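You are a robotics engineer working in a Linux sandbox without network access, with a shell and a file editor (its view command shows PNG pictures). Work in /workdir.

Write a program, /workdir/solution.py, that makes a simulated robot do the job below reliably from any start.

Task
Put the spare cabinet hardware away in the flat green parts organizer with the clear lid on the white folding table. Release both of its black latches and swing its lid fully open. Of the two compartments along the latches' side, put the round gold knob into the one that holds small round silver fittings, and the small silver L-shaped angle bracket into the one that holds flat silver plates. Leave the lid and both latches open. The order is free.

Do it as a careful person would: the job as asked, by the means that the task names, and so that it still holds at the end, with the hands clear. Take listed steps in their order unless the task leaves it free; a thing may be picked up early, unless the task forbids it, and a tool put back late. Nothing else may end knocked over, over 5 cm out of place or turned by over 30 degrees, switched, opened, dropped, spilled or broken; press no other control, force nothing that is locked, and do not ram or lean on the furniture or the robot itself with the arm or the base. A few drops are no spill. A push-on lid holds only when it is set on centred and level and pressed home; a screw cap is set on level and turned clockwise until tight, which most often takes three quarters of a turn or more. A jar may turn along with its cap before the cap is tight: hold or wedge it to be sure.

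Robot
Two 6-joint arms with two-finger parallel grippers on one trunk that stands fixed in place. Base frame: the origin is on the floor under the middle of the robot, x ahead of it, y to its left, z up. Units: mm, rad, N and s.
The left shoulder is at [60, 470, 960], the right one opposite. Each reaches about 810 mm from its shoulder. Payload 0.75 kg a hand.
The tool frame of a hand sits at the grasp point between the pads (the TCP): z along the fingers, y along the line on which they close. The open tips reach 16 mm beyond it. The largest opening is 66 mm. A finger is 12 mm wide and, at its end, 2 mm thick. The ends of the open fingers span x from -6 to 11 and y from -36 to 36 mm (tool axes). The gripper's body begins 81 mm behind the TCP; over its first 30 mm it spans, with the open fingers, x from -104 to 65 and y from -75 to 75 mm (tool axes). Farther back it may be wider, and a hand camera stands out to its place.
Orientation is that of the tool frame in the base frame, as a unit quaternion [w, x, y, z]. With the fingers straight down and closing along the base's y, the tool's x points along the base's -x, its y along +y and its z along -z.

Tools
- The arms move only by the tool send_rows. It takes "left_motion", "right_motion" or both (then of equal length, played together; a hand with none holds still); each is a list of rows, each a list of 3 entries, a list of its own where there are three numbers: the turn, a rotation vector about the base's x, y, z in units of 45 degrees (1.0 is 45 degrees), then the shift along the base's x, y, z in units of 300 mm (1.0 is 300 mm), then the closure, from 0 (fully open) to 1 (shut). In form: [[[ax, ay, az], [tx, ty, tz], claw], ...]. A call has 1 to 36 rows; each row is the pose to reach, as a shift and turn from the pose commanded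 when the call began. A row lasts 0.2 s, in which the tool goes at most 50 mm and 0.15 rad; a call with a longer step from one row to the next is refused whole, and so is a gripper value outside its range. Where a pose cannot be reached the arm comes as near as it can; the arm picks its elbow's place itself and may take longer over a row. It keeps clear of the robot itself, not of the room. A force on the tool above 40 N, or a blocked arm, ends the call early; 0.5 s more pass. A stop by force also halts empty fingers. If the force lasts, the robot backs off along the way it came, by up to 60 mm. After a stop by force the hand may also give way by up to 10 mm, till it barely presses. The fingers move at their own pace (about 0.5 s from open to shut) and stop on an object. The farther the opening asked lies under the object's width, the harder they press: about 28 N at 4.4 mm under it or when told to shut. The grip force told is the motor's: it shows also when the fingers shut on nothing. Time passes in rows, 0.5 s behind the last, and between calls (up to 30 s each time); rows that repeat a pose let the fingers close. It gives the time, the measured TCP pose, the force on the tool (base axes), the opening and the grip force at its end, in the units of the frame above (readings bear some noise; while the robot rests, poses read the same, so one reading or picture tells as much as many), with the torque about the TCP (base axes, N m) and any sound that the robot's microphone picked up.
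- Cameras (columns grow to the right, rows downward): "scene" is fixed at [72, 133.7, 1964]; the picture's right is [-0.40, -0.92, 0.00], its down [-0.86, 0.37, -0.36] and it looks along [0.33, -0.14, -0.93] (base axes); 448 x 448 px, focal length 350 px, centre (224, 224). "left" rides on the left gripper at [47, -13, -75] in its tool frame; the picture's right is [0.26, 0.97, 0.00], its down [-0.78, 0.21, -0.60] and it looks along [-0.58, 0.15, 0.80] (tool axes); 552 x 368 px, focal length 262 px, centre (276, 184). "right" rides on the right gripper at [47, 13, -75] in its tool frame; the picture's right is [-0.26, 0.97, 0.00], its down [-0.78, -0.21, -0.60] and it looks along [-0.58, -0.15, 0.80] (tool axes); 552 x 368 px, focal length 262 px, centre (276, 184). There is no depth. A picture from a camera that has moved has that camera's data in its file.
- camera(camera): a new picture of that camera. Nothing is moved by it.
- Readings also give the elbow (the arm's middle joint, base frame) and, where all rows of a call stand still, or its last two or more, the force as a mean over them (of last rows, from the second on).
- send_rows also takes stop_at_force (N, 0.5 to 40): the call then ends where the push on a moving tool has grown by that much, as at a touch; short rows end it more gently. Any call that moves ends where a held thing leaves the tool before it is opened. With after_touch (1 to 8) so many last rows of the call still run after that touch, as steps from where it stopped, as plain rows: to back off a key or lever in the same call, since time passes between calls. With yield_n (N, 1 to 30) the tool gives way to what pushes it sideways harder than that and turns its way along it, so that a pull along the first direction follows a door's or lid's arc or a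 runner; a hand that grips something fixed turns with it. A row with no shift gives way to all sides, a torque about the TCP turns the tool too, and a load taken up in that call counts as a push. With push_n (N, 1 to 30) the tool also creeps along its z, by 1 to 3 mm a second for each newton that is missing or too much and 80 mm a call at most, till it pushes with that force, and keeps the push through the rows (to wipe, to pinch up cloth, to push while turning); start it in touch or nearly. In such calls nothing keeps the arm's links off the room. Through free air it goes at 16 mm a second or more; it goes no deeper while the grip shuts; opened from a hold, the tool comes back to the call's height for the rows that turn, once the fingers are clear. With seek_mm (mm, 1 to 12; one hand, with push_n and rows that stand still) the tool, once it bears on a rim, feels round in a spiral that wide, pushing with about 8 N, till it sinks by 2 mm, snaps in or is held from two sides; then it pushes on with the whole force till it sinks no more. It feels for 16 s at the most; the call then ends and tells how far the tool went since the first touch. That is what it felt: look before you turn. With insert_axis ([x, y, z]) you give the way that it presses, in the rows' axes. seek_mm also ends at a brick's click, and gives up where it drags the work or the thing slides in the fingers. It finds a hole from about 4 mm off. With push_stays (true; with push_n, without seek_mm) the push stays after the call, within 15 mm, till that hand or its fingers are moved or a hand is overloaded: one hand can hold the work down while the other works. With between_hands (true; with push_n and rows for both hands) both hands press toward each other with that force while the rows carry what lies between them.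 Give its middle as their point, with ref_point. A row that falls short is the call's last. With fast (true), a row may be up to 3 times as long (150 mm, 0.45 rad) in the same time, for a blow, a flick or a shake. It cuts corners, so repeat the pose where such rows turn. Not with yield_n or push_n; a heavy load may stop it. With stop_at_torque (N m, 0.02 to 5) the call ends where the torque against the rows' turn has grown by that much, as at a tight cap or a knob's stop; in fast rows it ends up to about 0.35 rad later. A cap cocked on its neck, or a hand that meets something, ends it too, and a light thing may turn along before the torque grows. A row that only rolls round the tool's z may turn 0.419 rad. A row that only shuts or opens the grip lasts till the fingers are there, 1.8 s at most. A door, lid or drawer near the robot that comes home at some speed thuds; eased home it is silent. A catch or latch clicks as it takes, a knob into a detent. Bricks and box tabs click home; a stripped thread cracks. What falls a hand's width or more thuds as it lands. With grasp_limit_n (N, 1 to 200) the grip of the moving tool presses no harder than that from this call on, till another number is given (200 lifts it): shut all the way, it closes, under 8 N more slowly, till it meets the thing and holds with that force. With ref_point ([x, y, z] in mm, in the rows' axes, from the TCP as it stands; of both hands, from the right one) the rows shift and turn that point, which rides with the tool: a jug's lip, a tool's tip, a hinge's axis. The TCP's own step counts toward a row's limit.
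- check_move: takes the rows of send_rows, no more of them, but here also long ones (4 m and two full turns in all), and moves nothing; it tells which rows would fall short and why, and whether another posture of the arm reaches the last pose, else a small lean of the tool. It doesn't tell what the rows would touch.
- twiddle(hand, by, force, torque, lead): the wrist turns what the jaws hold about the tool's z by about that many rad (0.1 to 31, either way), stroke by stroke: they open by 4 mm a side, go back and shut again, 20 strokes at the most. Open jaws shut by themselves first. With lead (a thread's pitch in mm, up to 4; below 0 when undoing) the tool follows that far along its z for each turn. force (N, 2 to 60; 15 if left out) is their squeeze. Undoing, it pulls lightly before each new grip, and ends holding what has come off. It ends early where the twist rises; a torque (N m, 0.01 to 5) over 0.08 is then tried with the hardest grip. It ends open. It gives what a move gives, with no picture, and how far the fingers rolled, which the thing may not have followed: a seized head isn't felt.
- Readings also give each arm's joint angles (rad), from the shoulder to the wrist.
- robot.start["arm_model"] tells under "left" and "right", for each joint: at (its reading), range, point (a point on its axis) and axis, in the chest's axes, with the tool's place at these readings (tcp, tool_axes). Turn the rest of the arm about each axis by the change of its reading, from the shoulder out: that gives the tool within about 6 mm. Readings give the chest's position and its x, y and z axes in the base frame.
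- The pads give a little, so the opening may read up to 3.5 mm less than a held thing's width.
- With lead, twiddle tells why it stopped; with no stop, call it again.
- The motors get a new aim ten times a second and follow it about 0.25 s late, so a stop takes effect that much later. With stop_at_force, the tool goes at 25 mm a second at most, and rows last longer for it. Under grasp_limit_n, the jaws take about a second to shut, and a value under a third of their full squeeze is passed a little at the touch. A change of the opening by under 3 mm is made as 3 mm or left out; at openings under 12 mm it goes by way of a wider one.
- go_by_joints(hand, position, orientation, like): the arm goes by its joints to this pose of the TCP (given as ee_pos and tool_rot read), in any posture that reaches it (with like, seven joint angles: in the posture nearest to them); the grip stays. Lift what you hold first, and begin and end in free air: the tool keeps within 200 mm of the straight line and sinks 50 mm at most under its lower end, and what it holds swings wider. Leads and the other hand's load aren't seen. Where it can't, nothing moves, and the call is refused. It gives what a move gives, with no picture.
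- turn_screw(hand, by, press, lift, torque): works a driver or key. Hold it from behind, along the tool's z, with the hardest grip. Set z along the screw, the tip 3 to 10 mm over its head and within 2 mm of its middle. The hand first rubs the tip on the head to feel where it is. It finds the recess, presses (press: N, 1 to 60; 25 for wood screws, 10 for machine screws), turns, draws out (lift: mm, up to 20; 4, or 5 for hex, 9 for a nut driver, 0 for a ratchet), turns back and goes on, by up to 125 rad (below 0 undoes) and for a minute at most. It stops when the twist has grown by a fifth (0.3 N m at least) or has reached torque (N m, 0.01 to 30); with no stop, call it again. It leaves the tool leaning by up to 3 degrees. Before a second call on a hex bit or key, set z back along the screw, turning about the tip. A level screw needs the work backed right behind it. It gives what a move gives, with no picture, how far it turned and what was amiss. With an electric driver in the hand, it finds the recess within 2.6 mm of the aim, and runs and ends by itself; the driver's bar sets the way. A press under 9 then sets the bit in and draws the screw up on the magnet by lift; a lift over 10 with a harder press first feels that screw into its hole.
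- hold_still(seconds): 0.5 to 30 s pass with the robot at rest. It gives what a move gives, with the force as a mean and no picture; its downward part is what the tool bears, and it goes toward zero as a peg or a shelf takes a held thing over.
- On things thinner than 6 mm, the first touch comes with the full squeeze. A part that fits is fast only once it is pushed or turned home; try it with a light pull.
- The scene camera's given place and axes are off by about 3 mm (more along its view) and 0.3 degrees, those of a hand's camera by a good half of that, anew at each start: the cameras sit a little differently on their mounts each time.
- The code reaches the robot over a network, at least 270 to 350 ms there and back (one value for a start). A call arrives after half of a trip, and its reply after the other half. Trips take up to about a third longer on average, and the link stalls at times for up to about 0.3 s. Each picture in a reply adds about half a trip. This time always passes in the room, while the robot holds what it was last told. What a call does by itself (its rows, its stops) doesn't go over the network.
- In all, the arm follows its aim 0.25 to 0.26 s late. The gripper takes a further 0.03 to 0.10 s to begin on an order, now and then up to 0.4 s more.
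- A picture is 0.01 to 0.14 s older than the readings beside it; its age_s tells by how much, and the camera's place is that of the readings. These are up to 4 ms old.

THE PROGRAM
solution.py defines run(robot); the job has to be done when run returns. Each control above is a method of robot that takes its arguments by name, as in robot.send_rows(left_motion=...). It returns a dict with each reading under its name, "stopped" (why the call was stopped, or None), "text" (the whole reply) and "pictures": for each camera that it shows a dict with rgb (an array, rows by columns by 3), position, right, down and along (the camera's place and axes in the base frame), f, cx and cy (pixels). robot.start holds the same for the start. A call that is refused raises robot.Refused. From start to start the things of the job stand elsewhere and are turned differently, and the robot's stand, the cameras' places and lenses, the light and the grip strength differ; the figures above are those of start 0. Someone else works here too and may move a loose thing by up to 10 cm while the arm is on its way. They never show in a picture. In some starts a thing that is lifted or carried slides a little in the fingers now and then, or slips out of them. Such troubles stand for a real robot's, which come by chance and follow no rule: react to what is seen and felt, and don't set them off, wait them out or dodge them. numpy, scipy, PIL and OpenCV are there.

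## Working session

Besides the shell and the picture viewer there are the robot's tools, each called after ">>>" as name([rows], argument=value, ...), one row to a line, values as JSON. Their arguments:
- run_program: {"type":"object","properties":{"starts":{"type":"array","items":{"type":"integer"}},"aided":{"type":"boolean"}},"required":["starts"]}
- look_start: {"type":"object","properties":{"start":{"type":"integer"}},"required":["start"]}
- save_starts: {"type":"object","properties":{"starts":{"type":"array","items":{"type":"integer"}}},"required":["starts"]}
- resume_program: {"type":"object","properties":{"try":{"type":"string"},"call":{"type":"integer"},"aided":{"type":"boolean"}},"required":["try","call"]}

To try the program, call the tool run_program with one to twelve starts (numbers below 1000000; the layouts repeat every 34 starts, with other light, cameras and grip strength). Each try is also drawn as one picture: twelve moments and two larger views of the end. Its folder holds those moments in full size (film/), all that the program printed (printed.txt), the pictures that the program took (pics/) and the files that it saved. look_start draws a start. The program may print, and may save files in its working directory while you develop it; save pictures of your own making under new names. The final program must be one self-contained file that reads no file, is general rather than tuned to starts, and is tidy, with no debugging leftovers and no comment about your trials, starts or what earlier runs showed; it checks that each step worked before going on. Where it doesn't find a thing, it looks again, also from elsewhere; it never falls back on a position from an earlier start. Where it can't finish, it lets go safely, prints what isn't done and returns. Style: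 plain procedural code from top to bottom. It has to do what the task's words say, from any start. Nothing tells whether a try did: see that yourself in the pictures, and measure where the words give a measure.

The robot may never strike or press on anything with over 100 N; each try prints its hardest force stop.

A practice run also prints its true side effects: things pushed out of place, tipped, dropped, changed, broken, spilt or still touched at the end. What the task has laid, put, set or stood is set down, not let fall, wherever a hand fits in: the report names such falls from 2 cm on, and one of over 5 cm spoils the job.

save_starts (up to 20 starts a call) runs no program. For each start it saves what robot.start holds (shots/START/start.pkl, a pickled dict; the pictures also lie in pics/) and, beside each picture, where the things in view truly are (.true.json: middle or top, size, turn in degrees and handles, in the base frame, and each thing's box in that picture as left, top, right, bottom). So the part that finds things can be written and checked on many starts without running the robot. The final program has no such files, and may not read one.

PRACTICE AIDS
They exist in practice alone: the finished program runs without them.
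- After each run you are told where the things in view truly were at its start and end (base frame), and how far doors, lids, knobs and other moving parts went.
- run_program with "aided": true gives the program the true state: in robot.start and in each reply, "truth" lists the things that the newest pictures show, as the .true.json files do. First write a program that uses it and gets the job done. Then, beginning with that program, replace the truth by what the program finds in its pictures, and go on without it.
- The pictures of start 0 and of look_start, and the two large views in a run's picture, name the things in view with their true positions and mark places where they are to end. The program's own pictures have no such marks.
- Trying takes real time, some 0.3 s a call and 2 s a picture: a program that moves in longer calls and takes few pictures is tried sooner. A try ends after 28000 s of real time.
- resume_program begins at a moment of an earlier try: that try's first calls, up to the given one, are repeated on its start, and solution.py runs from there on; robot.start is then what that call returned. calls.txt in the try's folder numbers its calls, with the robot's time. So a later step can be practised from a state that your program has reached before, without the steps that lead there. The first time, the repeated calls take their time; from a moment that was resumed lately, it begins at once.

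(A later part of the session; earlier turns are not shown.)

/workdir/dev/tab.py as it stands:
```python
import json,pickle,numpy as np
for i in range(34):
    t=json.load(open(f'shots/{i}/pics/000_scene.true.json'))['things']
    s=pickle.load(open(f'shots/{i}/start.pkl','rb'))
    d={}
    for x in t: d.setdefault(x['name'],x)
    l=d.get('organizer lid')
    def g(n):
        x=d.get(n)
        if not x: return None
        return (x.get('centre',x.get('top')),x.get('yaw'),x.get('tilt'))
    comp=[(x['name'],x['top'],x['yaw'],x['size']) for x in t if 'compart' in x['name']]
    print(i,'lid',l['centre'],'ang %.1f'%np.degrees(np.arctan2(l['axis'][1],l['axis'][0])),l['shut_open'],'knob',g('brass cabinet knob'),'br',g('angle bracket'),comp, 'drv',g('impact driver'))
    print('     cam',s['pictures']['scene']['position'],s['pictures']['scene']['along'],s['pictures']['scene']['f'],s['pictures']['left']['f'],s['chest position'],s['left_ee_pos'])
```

```bash
cd /workdir; cat src/3_plan.py src/4_act.py src/5_look.py
```

```text
# ---------------------------------------------------------------- the organizer and its neighbours

LID_TOP, RIM, FLOOR = 975.0, 951.2, 884.0
LID_HINGE, LATCH_HINGE = np.array([-161.0, 0, 954]), np.array([157.7, 0, 925])
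LATCH_V, LATCH_LIP = 65.0, 144.5


def at(u, v, z):
    """Base coordinates of points given in the organizer's frame."""
    return now.origin + np.stack(np.broadcast_arrays(u, v, z), -1) @ now.axes.T


def lid_frame(angle):
    """Origin and axes that carry the shut lid's coordinates to where it is at this angle."""
    R = turn(-Y, np.radians(angle))
    return at(*(LID_HINGE - R @ LID_HINGE)), now.axes @ R


def lid_boxes(angle):
    frame = lid_frame(angle)
    return [box(*frame, [-163, -120, 953], [156, 120, LID_TOP]), box(*frame, [153, -30, 959.7], [169.6, 30, 962.5])]


def case_boxes():
    return [box(now.origin, now.axes, [-166, -121, TABLE], [153, 121, RIM])]


def latch_frame(side, angle):
    """Origin and axes of a latch at this angle; shut, they are the organizer's own but for v."""
    R = turn(Y, np.radians(angle))
    return at(*(LATCH_HINGE - R @ LATCH_HINGE + side * LATCH_V * Y)), now.axes @ R


def latch_boxes(side, angle):
    frame = latch_frame(side, angle)
    return [box(*frame, [156, -19.8, 922], [160.3, 19.8, 978]), box(*frame, [LATCH_LIP, -19.8, 975], [160.3, 19.8, 978]),
            box(*frame, [160.3, -13.6, 972.8], [171.3, 13.6, 978])]


def organizer_model(latch=None, lid=None):
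    """The parts and divider lines by which the organizer is known in pictures."""
    latch = now.latch if latch is None else latch
    parts = [(BLACK, shape) for side in latch for shape in latch_boxes(side, latch[side])]
    parts += [(TAB, lid_boxes(now.lid if lid is None else lid)[1]),
              (CASE, box(now.origin, now.axes, [-155.4, -116.8, TABLE], [151.5, 116.8, RIM]))]
    return parts, [(at(-135, 0, 946), at(135, 0, 946)), (at(-1.7, -105, 946), at(-1.7, 105, 946))]


def frame_of(spot):
    return np.array([spot[0], spot[1], 0]), turn(Z, spot[2])


def neighbour_boxes(litter=0):
    """The table, with a layer of small things as thick as `litter`, and the tall things on it."""
    found = [box(np.zeros(3), np.eye(3), [now.edge - 10, -2000, TABLE - 200], [2000, 2000, TABLE + litter])]
    if now.driver is not None:
        frame = frame_of(now.driver)
        found += [box(*frame, [-67, -33, 1036], [92, 33, 1103]), box(*frame, [92, -6, 1064], [144, 6, 1078]),
                  box(*frame, [-54, -40, TABLE], [64, 40, 940]), box(*frame, [-32, -22, 940], [36, 22, 1036])]
    if now.cup is not None:
        found.append(box(*frame_of(now.cup), [-64, -64, TABLE], [64, 64, 992]))
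    return found


def organizer_boxes():
    return case_boxes() + latch_boxes(-1, now.latch[-1]) + latch_boxes(1, now.latch[1]) + lid_boxes(now.lid)


def all_boxes():
    return neighbour_boxes() + organizer_boxes()


def strain(q):
    """Cost of a posture: a nearly straight arm reads large false forces."""
    return 40 * np.maximum(0.85 - q[..., 2], 0)


def on_tip(point, R):
    """Tool position that puts the lowest corner of the shut fingertips at a point."""
    sink = 4.5 * np.abs(R[..., 2, 0]) + 2 * np.abs(R[..., 2, 1])
    return point - apply(R, TIP) + sink[..., None] * Z


def first_that(cost, test, size=60, most=3000):
    """Index of the cheapest candidate that passes a test, which takes indices in batches."""
    order = np.argsort(cost)[:min(most, np.isfinite(cost).sum())]
    for i in range(0, len(order), size):
        passed = order[i:i + size][test(order[i:i + size])]
        if len(passed):
            return passed[0]
    return None


def travel(hand, goal, claw=None, loaded=False):
    """Take the arm through free air to joint angles."""
    for _ in range(3):
        anchor(hand)
        opening = width(hand) if claw is None else max(width(hand), 66 * (1 - claw))
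        way = [joints(hand)] + route(hand, goal, opening, all_boxes(), loaded)
        path = np.concatenate([np.linspace(a, b, 4)[1:] for a, b in zip(way, way[1:])])
        if follow(hand, path, claw):
            return
        tell(hand, 'travel stopped')
    raise Trouble(f"the {hand} arm is stopped on its way")


def reach(hand, p, R=None, claw=None, step=25.0, exact=False, **options):
    """Move the tool in a straight line."""
    path = straight(hand, p, R, step)
    if not len(path):
        return False
    arrived = follow(hand, path, claw, **options)
    if arrived and exact:
        settle(hand, path[-1])
    return arrived


def rise(hand, height):
    """Lift the tool off what it touches; after a push its command lies deep."""
    level = pose(hand)[0][2] + height
    for _ in range(3):
        p, R = true_pose(hand, now.aim[hand])
        lack = level - pose(hand)[0][2]
        if lack < 0.4 * height:
            break
        inward = unit((SHOULDER[hand] - p) * [1, 1, 0])
        goals = solve(hand, p + (lack + 10) * Z + np.arange(0, 60, 10)[:, None] * inward, R)
        send(hand, goals[np.isfinite(goals[:, 0])][:1])
    anchor(hand)


def plan_view(hand, target, distance, near, toward=-Z, extra=None):
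    """Joint angles, close to `near`, from which the hand's camera sees a point above its fingers."""
    place, axes = mount(hand)
    ray = axes @ unit([0, -0.36, 1])
    R = attitudes(80, 10, 18)
    sight = apply(R, ray)
    q = solve(hand, target - distance * sight - apply(R, place), R)
    cost = np.degrees(np.arccos(np.clip(sight @ toward, -1, 1))) ** 2 / 40 + 12 * norm(q - near) + strain(q)
    if extra is not None:
        cost = cost + extra(R)
    cost[np.isnan(cost)] = np.inf
    line = target - np.linspace(45, distance, 12)[:, None] * sight[:, None]
    k = first_that(cost, lambda i: (room_gap(hand, q[i], 66, all_boxes()) > 28)
                   & (arm_gap(hand, q[i], 66, other_arm(hand)) > 40) & (box_gap(line[i], all_boxes()).min(1) > 8))
    return None if k is None else q[k]


def park(hand):
    """Take the arm out of the scene camera's way."""
    goal = np.array([0.5 if hand == "left" else -0.5, -0.5, 1.6, 0, 1.9, 0])
    if norm(joints(hand) - goal) > 0.15:
        travel(hand, goal)


def shift_organizer(x, y, yaw):
    now.origin, now.axes = now.origin + [x, y, 0], turn(Z, yaw) @ now.axes


def organizer_motions(pivot):
    return np.array([[0, 0, 0, *X], [0, 0, 0, *Y], [*Z, *np.cross(Z, pivot - now.origin)]])


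def sight_from_above(view, doubt, model=None):
    """Correct the organizer's pose, known to `doubt` mm, by a scene picture. Returns the edge support."""
    spread, pivot = doubt * np.array([1, 1, 0.005]), at(0, 0, RIM)
    motions = np.vstack([spread[:, None] * organizer_motions(pivot), [0, 0, 0, *(4 * unit(pivot - view.eye))]])
    shares, quality = align(view, model or organizer_model(), pivot, motions)
    if quality > 0.45:
        shift_organizer(*(shares[:3] * spread))
    return quality


def sight(hand, doubt, model=None):
    """Correct the arm's error, and the organizer's pose, by the hand's camera. Returns the view, or None."""
    picture = now.robot.camera(camera=hand)["pictures"][hand]
    (p, R), (shifted, turned) = pose(hand), true_pose(hand, joints(hand) + 1e-4 * np.eye(6))
    arm = np.array([.004, .004, .004, .012, .012, .012, 1.5, 1.5, 1.5])
    if not now.calibrated[hand]:
        arm = np.array([.01, .01, .01, .04, .04, .04, 6, 6, 4])
    spread = np.concatenate([arm, doubt * np.array([1, 1, 0.005])])
    motions = np.vstack([np.hstack([rotvec(turned @ R.T), shifted - p]) / -1e-4, -np.eye(6)[3:], organizer_motions(p)])
    shares, quality = align(view_of(hand, picture), model or organizer_model(), p, spread[:, None] * motions)
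    note('sight', hand, quality, shares)
    if quality < 0.42:
        return None
    change = shares * spread
    now.bias[hand], now.offset[hand] = now.bias[hand] + change[:6], now.offset[hand] + change[6:9]
    now.calibrated[hand] = True
    shift_organizer(*change[9:])
    return view_of(hand, picture)


def latch_angle(view, side):
    lid = [(CASE, shape) for shape in case_boxes() + lid_boxes(now.lid)[:1]]
    angles, values = np.arange(0, 61, 3.0), []
    for angle in angles:
        marks = outline(view, [(BLACK, shape) for shape in latch_boxes(side, angle)] + lid)
        marks = SimpleNamespace(**{name: value[marks.kind == BLACK] for name, value in vars(marks).items()})
        values.append(support(view, marks, marks.points) if len(marks.kind) > 8 else -1)
    return angles[np.argmax(values)], max(values)


def off_organizer(points):
    return box_gap(points * [1, 1, 0] + [0, 0, 900], case_boxes()) > 5


def find_organizer(view):
    """Find the shut organizer anywhere in a scene picture."""
    spot, area = locate([view], ORGANIZER, lambda points: points[..., 0] > 0, 12, 1)
    fits = []
    for flip in (0, np.pi):
        now.origin, now.axes = frame_of(spot + [0, 0, flip])
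        fits.append((sight_from_above(view, 10), now.origin, now.axes))
    quality, now.origin, now.axes = max(fits, key=lambda fit: fit[0])
    note('organizer', area, [f[0] for f in fits])
    return area > 15000 and quality > 0.5


def survey(view, beside):
    """Find the table's near edge and the tall things on it."""
    x, y = np.meshgrid(np.arange(150, 450, 2.0), np.arange(-400, 400, 5.0))
    points = np.stack([x, y, 0 * x + TABLE], -1)
    seen = in_sight(view, points)
    white = (sample(tint(view, "white"), project(view, points)) * seen).sum(0) / (seen.sum(0) + 1)
    now.edge = x[0, np.argmax(white > 0.5 * np.median(white[-40:]))]
    spot, area = locate([view], DRIVER, off_organizer, 12, 3)
    now.driver = spot if area > 1000 else None
    spot, area = locate([view, beside], CUP, off_organizer, 3, 3)
    now.cup = spot if area > 2500 else None
```

```bash
cd /workdir; cat src/6_latch.py src/x_aid.py src/x_off.py dev/all.py dev/e15.py dev/pm.py
```

```text
# ---------------------------------------------------------------- the latches

def calibrate(hand):
    """Learn a hand's error from a wide view of the organizer, once."""
    for distance in (300, 240, 360):
        if now.calibrated[hand]:
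            return
        goal = plan_view(hand, at(110, 0, LID_TOP), distance, joints(hand))
        if goal is not None:
            travel(hand, goal, 0)
            sight(hand, 1)
    if not now.calibrated[hand]:
        raise Trouble(f"the {hand} hand's camera doesn't find the organizer")


def behind_lip(side, way, R):
    """Tool position with the fingertips on the lid, just behind a latch's hook."""
    return on_tip(at(LATCH_LIP, side * LATCH_V, LID_TOP) - 15 * way / (way @ now.axes[:, 0])[..., None], R)


def plan_spread(hand, side):
    """A tool attitude whose fingers open along the latch's way, the outer one a little off the lid."""
    heading, tilt, sense = grid(np.arange(-30, 31, 7.5), np.arange(-55, 56, 5), [0, 1])
    way = apply(turn(Z, np.radians(heading)), now.axes[:, 0])
    R = np.stack([np.cross(way, -Z), way, 0 * way - Z], -1) @ turn(Z, np.pi * sense)
    R = turn(np.cross(way, Z), np.radians(3)) @ turn(way, np.radians(tilt)) @ R
    p = behind_lip(side, way, R)
    q = solve(hand, np.stack([p + 40 * Z, p - 15 * Z, p + 45 * way - 15 * Z], 1), R[:, None])
    cost = 0.4 * np.abs(tilt) + 0.02 * heading ** 2 + strain(q).max(1) + 2 * np.abs(q[:, 0, 5] - joints(hand)[5])
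    cost[~continuous(q)] = np.inf
    k = first_that(cost, lambda i: room_gap(hand, q[i], 60, neighbour_boxes()).min(1) > 12)
    return None if k is None else SimpleNamespace(cost=cost[k], hand=hand, R=R[k], way=way[k])


def over_latch(plan, side):
    """Look at a latch from above it, and note how far it is open."""
    hand = plan.hand
    goal = solve(hand, behind_lip(side, plan.way, plan.R) + 40 * Z, plan.R)
    travel(hand, goal, 0)
    parts, ridges = organizer_model({-side: now.latch[-side]})
    view = sight(hand, 6, (parts, ridges))
    if view is None:
        return False
    now.latch[side], quality = latch_angle(view, side)
    note('latch', side, now.latch[side], quality)
    sight(hand, 3)
    return True


def spread(plan, side, push):
    """Bear on the lid with one finger and push the latch off with the other by opening the hand."""
    hand, pressing = plan.hand, dict(push_n=push, push_stays=True, insert_axis=[0, 0, -1])
    reach(hand, behind_lip(side, plan.way, plan.R) + 5 * Z, plan.R, claw=1 - 14 / 66, exact=True)
    tell(hand, 'set')
    send(hand, [now.aim[hand]] * 7, **pressing)
    tell(hand, 'pressed')
    p, R = true_pose(hand, now.aim[hand])
    for opening, shift in ((30, 8), (44, 13), (60, 18)):
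        swung = turn(unit(np.cross(R[:, 2], plan.way)), shift / 400) @ R
        goal = solve(hand, p + HAND * (swung - R)[:, 2] + shift / 2 * plan.way, swung)
        done = send(hand, [goal] * 3, claw=1 - opening / 66, **pressing)
        tell(hand, 'lean %.1f' % np.degrees(pose(hand)[1][2, 1] * np.sign(plan.way @ plan.R[:, 1])))
        spy(hand)
        if not done:
            break
    rise(hand, 60)


def flatten(plan, side):
    """Press a latch that stands partly open out and down to its stop."""
    hand, angles = plan.hand, np.linspace(now.latch[side], 72, 5)
    points = np.array([origin + axes @ [151, 0, 978] for origin, axes in (latch_frame(side, a) for a in angles)])
    path = on_tip(points, plan.R)
    reach(hand, path[0] + 10 * Z, plan.R, claw=1, exact=True)
    follow(hand, solve(hand, path - np.linspace(2, 10, 5)[:, None] * Z, plan.R))
    tell(hand, 'flat')
    spy(hand)
    rise(hand, 50)

# ======== dev helpers
import pickle, time
from PIL import Image
np.set_printoptions(precision=1, suppress=True, linewidth=170)
def truth(r,name):
    t=r.get('truth') or []
    if isinstance(t,dict): t=t['things']
    for x in t:
        if x['name']==name: return x
def parts(r):
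    return [(x['name'][10:],x.get('now')) if 'now' in x else (x['centre'][:2],x['yaw']) for x in r['truth'] if x['name'].startswith('organizer ') or x['name']=='parts organizer']
def true_org(r):
    l=truth(r,'organizer lid'); a=np.array(l['axis']); u=unit([-a[1],a[0],0])
    o=np.array(l['pivot'])+161*u; o[2]=0
    return o,np.column_stack([u,np.cross(Z,u),Z])
def snap(c,name):
    r=dict(now.robot.camera(camera=c))
    r['state']={k:v for k,v in now.reading.items() if k not in('pictures','text','truth')}
    pickle.dump(r,open(name+'.pkl','wb')); Image.fromarray(r['pictures'][c]['rgb']).save(name+'.png')
    return r
def begin(robot):
    now.robot, now.reading = robot, robot.start
    now.offset={h:np.zeros(3) for h in HANDS}; now.bias={h:np.zeros(6) for h in HANDS}
    now.aim={h:joints(h) for h in HANDS}; now.claw={h:0. for h in HANDS}; now.adrift={h:False for h in HANDS}; now.edge=260; now.calibrated={h:False for h in HANDS}; now.latch={-1:0.,1:0.}; now.lid=0.; now.cup=now.driver=None
def tell(h,tag=''):
    p,R=pose(h); t=now.reading['text']
    print(tag,h,'t',now.reading['t'],'tip',now.axes.T@(p+R@TIP-now.origin),'F',now.reading[h+'_force'],'w',width(h),now.reading['stopped'] or '', '' if t.startswith('t:') else t.split('t: ')[0], [l for l in t.split('\n') if 'sound' in l] or '')
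def note(*a): print('   ',*[('%.2f'%x if isinstance(x,(float,np.floating)) else np.round(x,2).tolist() if isinstance(x,list) else x) for x in a])
def spy(c='left'):
    if 'truth' not in now.robot.start: return
    r=now.robot.camera(camera=c); out=[]
    for x in r['truth']:
        if x['name'].startswith('organizer ') and 'now' in x: out.append('%s %.0f'%(x['name'][10:],x['now']))
    if truth(r,'organizer lid'):
        o,A=true_org(r); out+=['moved',(o-now.true0[0])@now.true0[1][:,:2],'%.1f'%np.degrees(rotvec(A@now.true0[1].T)[2])]
    print('      TRUE',*out)
def start_up(robot):
    begin(robot)
    if 'truth' in robot.start: now.true0=true_org(robot.start)
    V={c:view_of(c,p) for c,p in robot.start['pictures'].items()}
    find_organizer(V['scene']); survey(V['scene'],V['left'])
import json
def layout(i):
    class Rb: start=pickle.load(open(f'/workdir/shots/{i}/start.pkl','rb'))
    begin(Rb)
    r={'truth':json.load(open(f'/workdir/shots/{i}/pics/000_scene.true.json'))['things']}
    now.origin,now.axes=true_org(r); now.latch={-1:0.,1:0.}; now.lid=0
    d=truth(r,'impact driver')
    now.driver=None
    if d: now.driver=np.array(d['centre'][:2]+[np.radians(d['yaw'])])
    else: now.driver=np.array({4:[430,-200],6:[380,-150],12:[380,-50],18:[430,-100]}[i]+[.1745])
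    now.cup=np.array(truth(r,'green parts cup')['centre'][:2]+[0.]); now.edge=now.cup[0]-76
    return r

def load(run,name):
    """Set the state of a saved picture; returns (camera, picture, reply)."""
    r=pickle.load(open(f'/workdir/runs/{run}/{name}.pkl','rb')); now.reading=r['state']; c=list(r['pictures'])[0]
    return c,r['pictures'][c],r
def draw(view,marks,pts=None,s=2,extra=None):
    im=rgb_of(view); im=cv2.resize(im,None,fx=s,fy=s,interpolation=cv2.INTER_CUBIC)
    px=project(view,marks.points if pts is None else pts)
    for p,k in zip(px,marks.kind): cv2.circle(im,tuple(np.round(((p+.5)*s-.5)*8).astype(int).tolist()),7,[(255,0,0),(255,0,255),(0,0,255),(255,255,0),(255,0,0)][k],-1,shift=3)
    if extra: cv2.putText(im,extra,(5,20),0,0.6,(255,255,0),2)
    return im
def sheet(ims,cols,out='/workdir/dev/m.png',scale=1):
    h=max(i.shape[0] for i in ims); w=max(i.shape[1] for i in ims); W=np.zeros((h*((len(ims)+cols-1)//cols),w*cols,3),'uint8')
    for k,i in enumerate(ims): W[k//cols*h:k//cols*h+i.shape[0],k%cols*w:k%cols*w+i.shape[1]]=i
    Image.fromarray(cv2.resize(W,None,fx=scale,fy=scale,interpolation=cv2.INTER_AREA)).save(out)

def rgb_of(view):
    g=view.light+view.green*2/3; m=view.light-view.green/3
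    return np.clip(np.exp(np.stack([m+view.warm/2,g,m-view.warm/2],-1))*230-20,0,255).astype('uint8')
def wrap(a): return (a+180)%360-180
import glob,time
exec(''.join(open(f).read() for f in sorted(glob.glob('/workdir/src/[0-9]*.py'))+['/workdir/src/x_aid.py','/workdir/src/x_off.py']))

def run(robot):
    start_up(robot)
    for side in (1,-1):
        ps=[p for p in (plan_spread(h,side) for h in HANDS) if p]
        if not ps: print('no plan'); continue
        plan=min(ps,key=lambda p:p.cost); h=plan.hand
        print('side',side,h,'cost %.0f tilt %.0f'%(plan.cost,tilt_of(plan.R)))
        park(OTHER[h]); calibrate(h); plan=plan_spread(h,side)
        over_latch(plan,side); spread(plan,side,19)
        over_latch(plan,side)
        if now.latch[side]>10:
            flatten(plan,side); over_latch(plan,side)
import sys,glob,numpy as np,cv2
from PIL import Image
# pm.py cols scale run:idx,idx ...
ims=[]
for a in sys.argv[3:]:
    run,idx=a.split(':'); fs=sorted(glob.glob(f'/workdir/runs/{run}/pics/*.png'))
    for i in idx.split(','):
        f=fs[int(i)] if i[0] in '+-' else [x for x in fs if x.split('/')[-1].startswith('%03d'%int(i))][0]
        im=np.array(Image.open(f).convert('RGB')); cv2.putText(im,run[9:]+' '+f.split('/')[-1][:-4],(5,im.shape[0]-8),0,.6,(255,255,0),2); ims.append(im)
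cols=int(sys.argv[1]); s=float(sys.argv[2]); h=max(i.shape[0] for i in ims); w=max(i.shape[1] for i in ims); W=np.zeros((h*((len(ims)+cols-1)//cols),w*cols,3),'uint8')
for k,i in enumerate(ims): W[k//cols*h:k//cols*h+i.shape[0],k%cols*w:k%cols*w+i.shape[1]]=i
Image.fromarray(cv2.resize(W,None,fx=s,fy=s,interpolation=cv2.INTER_AREA)).save('/workdir/dev/m.png')
```

```bash
cd /workdir; python dev/tab.py; ls runs; cat dev/e12.py
```

```text
0 lid [445.0, -89.0, 970.0] ang -2.3 [0.0, 105.0] knob ([444.0, 148.0, 893.0], 87.0, 0) br ([509.0, 147.0, 900.0], -115.0, 0) [("organizer's front left compartment", [505.0, -17.0, 884.0], 180.0, [100.0, 136.0])] drv ([480.0, -350.0, 1018.0], 10.0, 180)
     cam [  72.   133.7 1964. ] [ 0.3286 -0.1413 -0.9338] 349.8 262.4 [0.0, 0.0, 959.8] [300.0, 469.9, 1158.6]
1 lid [414.0, -73.0, 970.0] ang 4.0 [0.0, 105.0] knob ([405.0, 222.0, 893.0], 88.0, 0) br ([339.0, 206.0, 900.0], -102.0, 0) [("organizer's front right compartment", [351.0, -3.0, 884.0], -174.0, [100.0, 136.0])] drv ([430.0, -300.0, 1018.0], 10.0, 180)
     cam [  65.7  166.7 1965.3] [ 0.3258 -0.1716 -0.9297] 615.4 262.4 [-0.1, -0.0, 960.0] [300.2, 469.7, 1157.5]
2 lid [467.0, -152.0, 970.0] ang -6.9 [0.0, 105.0] knob ([387.0, 104.0, 893.0], -83.0, 0) br ([303.0, 110.0, 900.0], 112.0, 0) [("organizer's front right compartment", [419.0, -72.0, 884.0], 175.0, [100.0, 136.0]), ("organizer's front left compartment", [533.0, -85.0, 884.0], 175.0, [100.0, 136.0])] drv ([380.0, -400.0, 1018.0], 10.0, 180)
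     cam [ 295.4  128.6 2005.1] [ 0.1287 -0.2217 -0.9666] 514.5 262.4 [-0.1, -0.1, 960.0] [300.5, 469.9, 1158.0]
3 lid [437.0, -246.0, 970.0] ang -50.7 [0.0, 105.0] knob ([444.0, 15.0, 893.0], -28.0, 0) br ([345.0, 3.0, 900.0], -180.0, 0) [("organizer's front right compartment", [458.0, -155.0, 884.0], 131.0, [100.0, 136.0])] drv ([430.0, -500.0, 1018.0], 10.0, 180)
     cam [ 621.6   77.7 2000.6] [-0.2776 -0.0336 -0.9601] 352.1 262.4 [0.2, -0.0, 960.1] [300.8, 469.7, 1158.0]
4 lid [476.0, 77.0, 970.0] ang 160.1 [0.0, 105.0] knob ([393.0, 317.0, 893.0], 60.0, 0) br ([340.0, 320.0, 900.0], -90.0, 0) [("organizer's front right compartment", [505.0, -12.0, 884.0], -18.0, [100.0, 136.0]), ("organizer's front left compartment", [397.0, 27.0, 884.0], -18.0, [100.0, 136.0])] drv None
     cam [ 322.9  -93.9 2009.1] [ 0.0087  0.2141 -0.9768] 615.4 262.4 [-0.2, 0.1, 959.9] [300.3, 469.6, 1158.6]
5 lid [483.0, -111.0, 970.0] ang 3.4 [0.0, 105.0] knob ([393.0, 126.0, 893.0], 7.0, 0) br ([324.0, 111.0, 900.0], -96.0, 0) [("organizer's front left compartment", [535.0, -34.0, 884.0], -175.0, [100.0, 136.0])] drv ([430.0, -400.0, 1018.0], 10.0, 180)
     cam [ 372.1  221.9 1991.9] [-0.0394 -0.3398 -0.9397] 615.4 262.4 [-0.0, -0.0, 960.0] [300.4, 470.3, 1157.8]
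6 lid [392.0, 158.0, 970.0] ang 98.6 [0.0, 105.0] knob ([357.0, 351.0, 893.0], -66.0, 0) br ([281.0, 337.0, 900.0], -54.0, 0) [("organizer's front right compartment", [327.0, 90.0, 884.0], -80.0, [100.0, 136.0]), ("organizer's front left compartment", [310.0, 203.0, 884.0], -80.0, [100.0, 136.0])] drv None
     cam [ 198.5 -168.5 1991.8] [ 0.1012  0.3054 -0.9468] 575.2 262.4 [0.2, -0.0, 959.9] [300.5, 469.7, 1157.8]
7 lid [500.0, -16.0, 970.0] ang 174.2 [0.0, 105.0] knob ([458.0, 212.0, 893.0], -1.0, 0) br ([323.0, 211.0, 900.0], -96.0, 0) [("organizer's front right compartment", [549.0, -95.0, 884.0], -4.0, [100.0, 136.0])] drv ([430.0, -300.0, 1018.0], 10.0, 180)
     cam [ 310.8 -323.5 1959. ] [ 0.1019  0.3803 -0.9192] 615.4 262.4 [-0.0, 0.2, 960.1] [300.6, 469.8, 1157.8]
8 lid [494.0, -39.0, 970.0] ang 169.6 [0.0, 105.0] knob ([385.0, 214.0, 893.0], -7.0, 0) br ([331.0, 214.0, 900.0], -58.0, 0) [("organizer's front right compartment", [537.0, -122.0, 884.0], -9.0, [100.0, 136.0]), ("organizer's front left compartment", [425.0, -101.0, 884.0], -9.0, [100.0, 136.0])] drv ([430.0, -300.0, 1018.0], 10.0, 180)
     cam [ 499.3 -447.8 2276.3] [-0.1173  0.3438 -0.9317] 615.4 262.4 [0.1, -0.0, 960.0] [300.4, 470.0, 1158.3]
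9 lid [500.0, -78.0, 970.0] ang 7.5 [0.0, 105.0] knob ([473.0, 177.0, 893.0], -84.0, 0) br ([405.0, 159.0, 900.0], 152.0, 0) [("organizer's front left compartment", [546.0, 3.0, 884.0], -171.0, [100.0, 136.0])] drv ([480.0, -350.0, 1018.0], 10.0, 180)
     cam [ 524.5  493.2 2261.9] [-0.1186 -0.4027 -0.9076] 615.4 262.4 [0.1, 0.0, 959.9] [300.7, 470.4, 1158.3]
10 lid [433.0, -226.0, 970.0] ang 95.8 [0.0, 105.0] knob ([329.0, -11.0, 893.0], -70.0, 0) br ([299.0, 52.0, 900.0], 164.0, 0) [("organizer's front right compartment", [365.0, -291.0, 884.0], -82.0, [100.0, 136.0]), ("organizer's front left compartment", [353.0, -177.0, 884.0], -82.0, [100.0, 136.0])] drv ([380.0, -450.0, 1018.0], 10.0, 180)
     cam [ 531.6   13.6 1992. ] [-0.2557 -0.1687 -0.9519] 506.5 262.4 [0.1, -0.1, 960.1] [300.3, 469.9, 1158.5]
11 lid [406.0, 45.0, 970.0] ang 175.4 [0.0, 105.0] knob ([382.0, 277.0, 893.0], -122.0, 0) br ([311.0, 272.0, 900.0], 131.0, 0) [("organizer's front right compartment", [456.0, -33.0, 884.0], -3.0, [100.0, 136.0]), ("organizer's front left compartment", [343.0, -24.0, 884.0], -3.0, [100.0, 136.0])] drv ([380.0, -250.0, 1018.0], 10.0, 180)
     cam [  84.3 -279.7 1941.8] [ 0.2574  0.269  -0.9281] 458.4 262.4 [-0.1, 0.2, 960.0] [300.3, 470.1, 1158.5]
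12 lid [380.0, 169.0, 970.0] ang 101.5 [0.0, 105.0] knob ([389.0, 374.0, 893.0], 12.0, 0) br ([295.0, 356.0, 900.0], -53.0, 0) [("organizer's front right compartment", [319.0, 99.0, 884.0], -77.0, [100.0, 136.0])] drv None
     cam [  70.7  111.7 1980.4] [ 0.2008  0.1262 -0.9715] 417.5 262.4 [-0.0, -0.1, 959.9] [300.2, 469.8, 1158.0]
13 lid [528.0, -28.0, 970.0] ang 176.6 [0.0, 105.0] knob ([443.0, 190.0, 893.0], 149.0, 0) br ([376.0, 189.0, 900.0], -51.0, 0) [("organizer's front left compartment", [467.0, -99.0, 884.0], -1.0, [100.0, 136.0])] drv ([430.0, -300.0, 1018.0], 10.0, 180)
     cam [  53.3  -36.4 1950.8] [ 0.3602  0.156  -0.9197] 417.1 262.4 [-0.1, 0.1, 959.9] [300.7, 469.9, 1158.3]
14 lid [429.0, -43.0, 970.0] ang -5.1 [0.0, 105.0] knob ([394.0, 161.0, 893.0], -164.0, 0) br ([321.0, 160.0, 900.0], 175.0, 0) [("organizer's front right compartment", [379.0, 36.0, 884.0], 177.0, [100.0, 136.0]), ("organizer's front left compartment", [493.0, 26.0, 884.0], 177.0, [100.0, 136.0])] drv ([430.0, -350.0, 1018.0], 10.0, 180)
     cam [ 645.3 -114.9 1951.6] [-0.341   0.0881 -0.9359] 341.9 262.4 [-0.1, -0.2, 960.0] [300.7, 470.5, 1158.4]
15 lid [402.0, -102.0, 970.0] ang 74.3 [0.0, 105.0] knob ([291.0, 154.0, 893.0], -67.0, 0) br ([264.0, 217.0, 900.0], 174.0, 0) [("organizer's front left compartment", [346.0, -27.0, 884.0], -104.0, [100.0, 136.0])] drv ([380.0, -350.0, 1018.0], 10.0, 180)
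     cam [ -69.6   16.4 1944.6] [ 0.4152 -0.0166 -0.9096] 330.0 262.4 [-0.0, 0.2, 959.9] [300.6, 469.5, 1157.8]
16 lid [519.0, -70.0, 970.0] ang 4.6 [0.0, 105.0] knob ([437.0, 180.0, 893.0], -3.0, 0) br ([488.0, 138.0, 900.0], 66.0, 0) [("organizer's front left compartment", [570.0, 8.0, 884.0], -173.0, [100.0, 136.0])] drv ([480.0, -350.0, 1018.0], 10.0, 180)
     cam [ 234.1  100.1 2002.6] [ 0.2054 -0.1168 -0.9717] 552.8 262.4 [-0.1, 0.1, 960.1] [300.7, 469.7, 1158.1]
17 lid [501.0, -77.0, 970.0] ang 28.6 [0.0, 105.0] knob ([498.0, 171.0, 893.0], -72.0, 0) br ([392.0, 160.0, 900.0], 31.0, 0) [("organizer's front left compartment", [515.0, 16.0, 884.0], -149.0, [100.0, 136.0])] drv ([480.0, -350.0, 1018.0], 10.0, 180)
     cam [  49.8   18.4 1965.4] [ 0.3753 -0.0177 -0.9267] 320.0 262.4 [0.2, -0.0, 960.0] [300.3, 470.2, 1157.7]
18 lid [431.0, 151.0, 970.0] ang 109.9 [0.0, 105.0] knob ([459.0, 429.0, 893.0], 104.0, 0) br ([381.0, 369.0, 900.0], -116.0, 0) [("organizer's front right compartment", [381.0, 72.0, 884.0], -68.0, [100.0, 136.0]), ("organizer's front left compartment", [342.0, 179.0, 884.0], -68.0, [100.0, 136.0])] drv None
     cam [  87.3   20.7 1999.3] [ 0.2401  0.1546 -0.9584] 466.0 262.4 [0.2, -0.2, 960.0] [300.3, 469.6, 1158.1]
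19 lid [400.0, -31.0, 970.0] ang 0.0 [0.0, 105.0] knob ([408.0, 229.0, 893.0], -102.0, 0) br ([326.0, 179.0, 900.0], 173.0, 0) [("organizer's front right compartment", [343.0, 43.0, 884.0], -178.0, [100.0, 136.0]), ("organizer's front left compartment", [457.0, 43.0, 884.0], -178.0, [100.0, 136.0])] drv ([430.0, -300.0, 1018.0], 10.0, 180)
     cam [ -37.1 -111.1 1940.5] [ 0.3918 -0.0087 -0.92  ] 434.5 262.4 [0.1, -0.0, 960.2] [300.3, 470.4, 1158.2]
20 lid [404.0, -164.0, 970.0] ang 91.1 [0.0, 105.0] knob ([401.0, 67.0, 893.0], 91.0, 0) br ([307.0, 60.0, 900.0], 80.0, 0) [("organizer's front right compartment", [331.0, -222.0, 884.0], -87.0, [100.0, 136.0]), ("organizer's front left compartment", [329.0, -108.0, 884.0], -87.0, [100.0, 136.0])] drv ([380.0, -450.0, 1018.0], 10.0, 180)
     cam [  66.7 -138.6 1971. ] [ 0.283  -0.0156 -0.959 ] 457.6 262.4 [0.1, -0.1, 960.1] [300.4, 469.5, 1158.3]
21 lid [480.0, -83.0, 970.0] ang -4.0 [0.0, 105.0] knob ([513.0, 168.0, 893.0], -27.0, 0) br ([454.0, 129.0, 900.0], -143.0, 0) [("organizer's front right compartment", [428.0, -5.0, 884.0], 178.0, [100.0, 136.0]), ("organizer's front left compartment", [542.0, -13.0, 884.0], 178.0, [100.0, 136.0])] drv ([480.0, -350.0, 1018.0], 10.0, 180)
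     cam [ 377.4   67.2 2016.2] [ 0.0023 -0.164  -0.9865] 610.0 262.4 [0.1, 0.4, 959.9] [300.1, 470.2, 1158.2]
22 lid [501.0, -45.0, 970.0] ang -172.0 [0.0, 105.0] knob ([544.0, 229.0, 893.0], -97.0, 0) br ([431.0, 207.0, 900.0], -24.0, 0) [("organizer's front right compartment", [568.0, -110.0, 884.0], 10.0, [100.0, 136.0]), ("organizer's front left compartment", [455.0, -126.0, 884.0], 10.0, [100.0, 136.0])] drv ([530.0, -300.0, 1018.0], 10.0, 180)
     cam [ 473.  -279.3 1979.6] [-0.0968  0.2847 -0.9537] 571.5 262.4 [0.1, 0.0, 960.0] [300.4, 470.2, 1158.3]
23 lid [373.0, -138.0, 970.0] ang 96.3 [0.0, 105.0] knob ([407.0, 74.0, 893.0], -51.0, 0) br ([273.0, 60.0, 900.0], -145.0, 0) [("organizer's front right compartment", [306.0, -203.0, 884.0], -82.0, [100.0, 136.0]), ("organizer's front left compartment", [293.0, -90.0, 884.0], -82.0, [100.0, 136.0])] drv ([380.0, -450.0, 1018.0], 10.0, 180)
     cam [  -2.7  130.7 1960.3] [ 0.3369 -0.0309 -0.941 ] 419.4 262.4 [-0.1, -0.2, 960.2] [300.3, 470.3, 1157.6]
24 lid [495.0, 21.0, 970.0] ang -174.9 [0.0, 105.0] knob ([496.0, 242.0, 893.0], 1.0, 0) br ([372.0, 261.0, 900.0], 149.0, 0) [("organizer's front right compartment", [559.0, -47.0, 884.0], 7.0, [100.0, 136.0]), ("organizer's front left compartment", [445.0, -58.0, 884.0], 7.0, [100.0, 136.0])] drv ([480.0, -250.0, 1018.0], 10.0, 180)
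     cam [ 435.3 -198.8 2002.2] [-0.0843  0.2289 -0.9698] 615.4 262.4 [-0.1, 0.1, 960.0] [300.6, 469.7, 1158.0]
25 lid [390.0, -119.0, 970.0] ang 88.9 [0.0, 105.0] knob ([405.0, 52.0, 893.0], -142.0, 0) br ([312.0, 73.0, 900.0], 115.0, 0) [] drv ([380.0, -450.0, 1018.0], 10.0, 180)
     cam [ -14.3  -11.8 1962.3] [ 0.3488  0.0118 -0.9371] 329.4 262.4 [-0.0, 0.2, 960.1] [300.1, 469.9, 1157.9]
26 lid [395.0, 5.0, 970.0] ang -128.9 [0.0, 105.0] knob ([364.0, 255.0, 893.0], -137.0, 0) br ([288.0, 237.0, 900.0], 34.0, 0) [("organizer's front right compartment", [489.0, 3.0, 884.0], 53.0, [100.0, 136.0])] drv ([380.0, -250.0, 1018.0], 10.0, 180)
     cam [ 386.5  -87.6 2008.8] [-0.0864  0.1455 -0.9856] 579.2 262.4 [-0.0, 0.0, 959.9] [300.2, 470.5, 1158.4]
27 lid [498.0, -19.0, 970.0] ang 0.0 [0.0, 105.0] knob ([546.0, 207.0, 893.0], -70.0, 0) br ([475.0, 200.0, 900.0], 175.0, 0) [("organizer's front right compartment", [441.0, 55.0, 884.0], -178.0, [100.0, 136.0]), ("organizer's front left compartment", [555.0, 55.0, 884.0], -178.0, [100.0, 136.0])] drv ([530.0, -300.0, 1018.0], 10.0, 180)
     cam [ 358.7  188.6 2001.8] [ 0.0708 -0.2536 -0.9647] 615.4 262.4 [-0.1, -0.1, 960.0] [300.1, 470.4, 1158.1]
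28 lid [501.0, 43.0, 970.0] ang -173.7 [0.0, 105.0] knob ([505.0, 304.0, 893.0], 104.0, 0) br ([445.0, 302.0, 900.0], 10.0, 0) [] drv ([530.0, -200.0, 1018.0], 10.0, 180)
     cam [ 376.2 -182.1 2007.4] [ 0.0468  0.2827 -0.9581] 615.4 262.4 [-0.3, -0.1, 960.0] [300.3, 470.2, 1157.7]
29 lid [423.0, -33.0, 970.0] ang 17.5 [0.0, 105.0] knob ([447.0, 219.0, 893.0], 145.0, 0) br ([356.0, 211.0, 900.0], -71.0, 0) [("organizer's front right compartment", [347.0, 21.0, 884.0], -161.0, [100.0, 136.0])] drv ([430.0, -300.0, 1018.0], 10.0, 180)
     cam [ 229.1  340.8 1943. ] [ 0.0807 -0.4369 -0.8959] 506.2 262.4 [-0.1, -0.0, 960.2] [300.7, 470.5, 1158.4]
30 lid [489.0, -25.0, 970.0] ang 11.0 [0.0, 105.0] knob ([443.0, 210.0, 893.0], 14.0, 0) br ([355.0, 224.0, 900.0], 107.0, 0) [] drv ([430.0, -300.0, 1018.0], 10.0, 180)
     cam [ 143.   183.  1970.2] [ 0.3174 -0.1698 -0.933 ] 601.3 262.4 [0.0, 0.1, 960.2] [300.4, 470.2, 1157.9]
31 lid [495.0, -54.0, 970.0] ang -6.3 [0.0, 105.0] knob ([540.0, 213.0, 893.0], -149.0, 0) br ([465.0, 208.0, 900.0], 131.0, 0) [("organizer's front right compartment", [447.0, 26.0, 884.0], 175.0, [100.0, 136.0])] drv ([530.0, -300.0, 1018.0], 10.0, 180)
     cam [ 238.     4.6 2009.9] [ 0.1844 -0.0383 -0.9821] 567.0 262.4 [0.0, 0.1, 959.9] [300.6, 469.9, 1157.6]
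32 lid [442.0, -38.0, 970.0] ang 4.0 [0.0, 105.0] knob ([392.0, 200.0, 893.0], -106.0, 0) br ([317.0, 217.0, 900.0], -116.0, 0) [("organizer's front right compartment", [379.0, 32.0, 884.0], -174.0, [100.0, 136.0]), ("organizer's front left compartment", [493.0, 40.0, 884.0], -174.0, [100.0, 136.0])] drv ([430.0, -300.0, 1018.0], 10.0, 180)
     cam [ 286.5  357.5 1939.2] [ 0.045  -0.4146 -0.9089] 546.8 262.4 [-0.0, 0.1, 960.1] [300.3, 470.4, 1158.0]
33 lid [373.0, -123.0, 970.0] ang 89.4 [0.0, 105.0] knob ([360.0, 90.0, 893.0], 70.0, 0) br ([297.0, 46.0, 900.0], -91.0, 0) [("organizer's front right compartment", [299.0, -179.0, 884.0], -89.0, [100.0, 136.0]), ("organizer's front left compartment", [299.0, -65.0, 884.0], -89.0, [100.0, 136.0])] drv ([380.0, -400.0, 1018.0], 10.0, 180)
     cam [-174.3  -96.1 2279.1] [ 0.3625  0.0642 -0.9298] 473.0 262.4 [0.0, -0.1, 960.2] [300.5, 470.5, 1157.9]
003_start1
004_start1
005_start1
006_start1
007_start1
008_start1
009_start1
010_start1
011_start1
012_start19
012_start25
012_start9
013_start1
013_start19
013_start25
013_start9
014_start1
014_start15
014_start22
014_start3
014_start30
014_start7
015_start1
015_start19
015_start2
015_start25
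015_start7
015_start9
016_start1
016_start25

def refresh(name):
    r=snap('scene',name); now.origin,now.axes=true_org(r); print(name,parts(r)); return r
def run(robot):
    begin(robot); r=robot.start
    now.origin,now.axes=true_org(r); now.unlatched={-1:False,1:False}; now.lid=0
    d=truth(r,'impact driver'); now.driver=(np.array(d['centre'][:2]+[0.]),turn(Z,np.radians(d['yaw']))) if d else None
    home={h:joints(h) for h in HANDS}; print(parts(r))
    for side in (1,-1):
        p=min([p for p in (plan_latch(side,w) for w in HANDS) if p],key=lambda p:p.cost)
        w,h=p.worker,p.holder; print('side',side,w,tilt_of(p.R),p.lead,p.hold_at,tilt_of(p.hold_R))
        travel(h,p.hq[0],1); tell(h,'hover')
        travel(w,p.q[0],1); settle(w,p.q[0]); tell(w,'hover')
        reach(h,on_tip(at(*p.hold_at,LID_TOP+6),p.hold_R),p.hold_R); tell(h,'low')
        send(h,[now.aim[h]]*8,push_n=18,push_stays=True,insert_axis=[0,0,-1]); tell(h,'press')
        tip=at(LATCH_LIP-14,side*LATCH_V,LID_TOP)
        reach(w,on_tip(tip+8*Z,p.R),p.R,exact=True); tell(w,'low')
        reach(w,on_tip(tip-8*Z,p.R),p.R,step=5); tell(w,'down')
        for s in range(20,121,10):
            P,Rs=pull_poses(tip-8*Z,p.R,[s-5,s]); q=solve(w,P,Rs)
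            if not np.isfinite(q).all(): print('no ik'); break
            send(w,q+(now.aim[w]-solve(w,*[x[0] for x in pull_poses(tip-8*Z,p.R,[0 if s==20 else s-10])])))
            tell(w,s); 
            hp,hR=pose(h); print('       holder',now.axes.T@(hp+hR@TIP-now.origin),now.reading[h+'_force'], parts(snap(w,'l%d_%d'%(side,s))) if s%30==0 else '')
            if now.reading['stopped']: break
        reach(w,pose(w)[0]+50*Z); tell(w,'up')
        reach(h,pose(h)[0]+50*Z); tell(h,'up')
        anchor(h); tell(h,'anchored'); print((now.aim[h]-joints(h))*1000)
        now.unlatched[side]=True
        refresh('s%d'%side)
    R=attitudes(85,10,12); R=R[(tilt_of(R)>55)&(R[...,2]@now.axes[:,0]<-0.6)]
    pts=np.array([at(200,0,990),at(190,0,948),at(157,0,948)]+[lid_frame(a)[0]+lid_frame(a)[1]@[157,0,955] for a in (5,10,15,20,25,30)])
    best=None
    for w in HANDS:
        q=solve(w,pts-apply(R,TIP)[:,None],R[:,None]); cost=strain(q).max(1)+20*R[...,2]@now.axes[:,0]+10*np.abs(R[:,2,1])+2*np.abs(q[:,0,5]-joints(w)[5]); cost[~continuous(q)]=np.inf
        k=first_that(cost,lambda i:room_gap(w,q[i],0,neighbour_boxes()+latch_boxes()).min(1)>8)
        if k is not None and(best is None or cost[k]<best[0]): best=cost[k],w,q[k],R[k]
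    _,w,q,R=best; print(w,R[:,2])
    travel(OTHER[w],home[OTHER[w]]); travel(w,q[0],1)
    follow(w,q[1:2]); settle(w,q[1]); follow(w,q[2:3]); tell(w,'under')
    for k in (4,6,8):
        follow(w,q[k-1:k+1]); tell(w,k); print(parts(snap(w,'lift%d'%k)))
    follow(w,q[7:4:-1]); tell(w,'lowered'); print(parts(snap('scene','low')))
```

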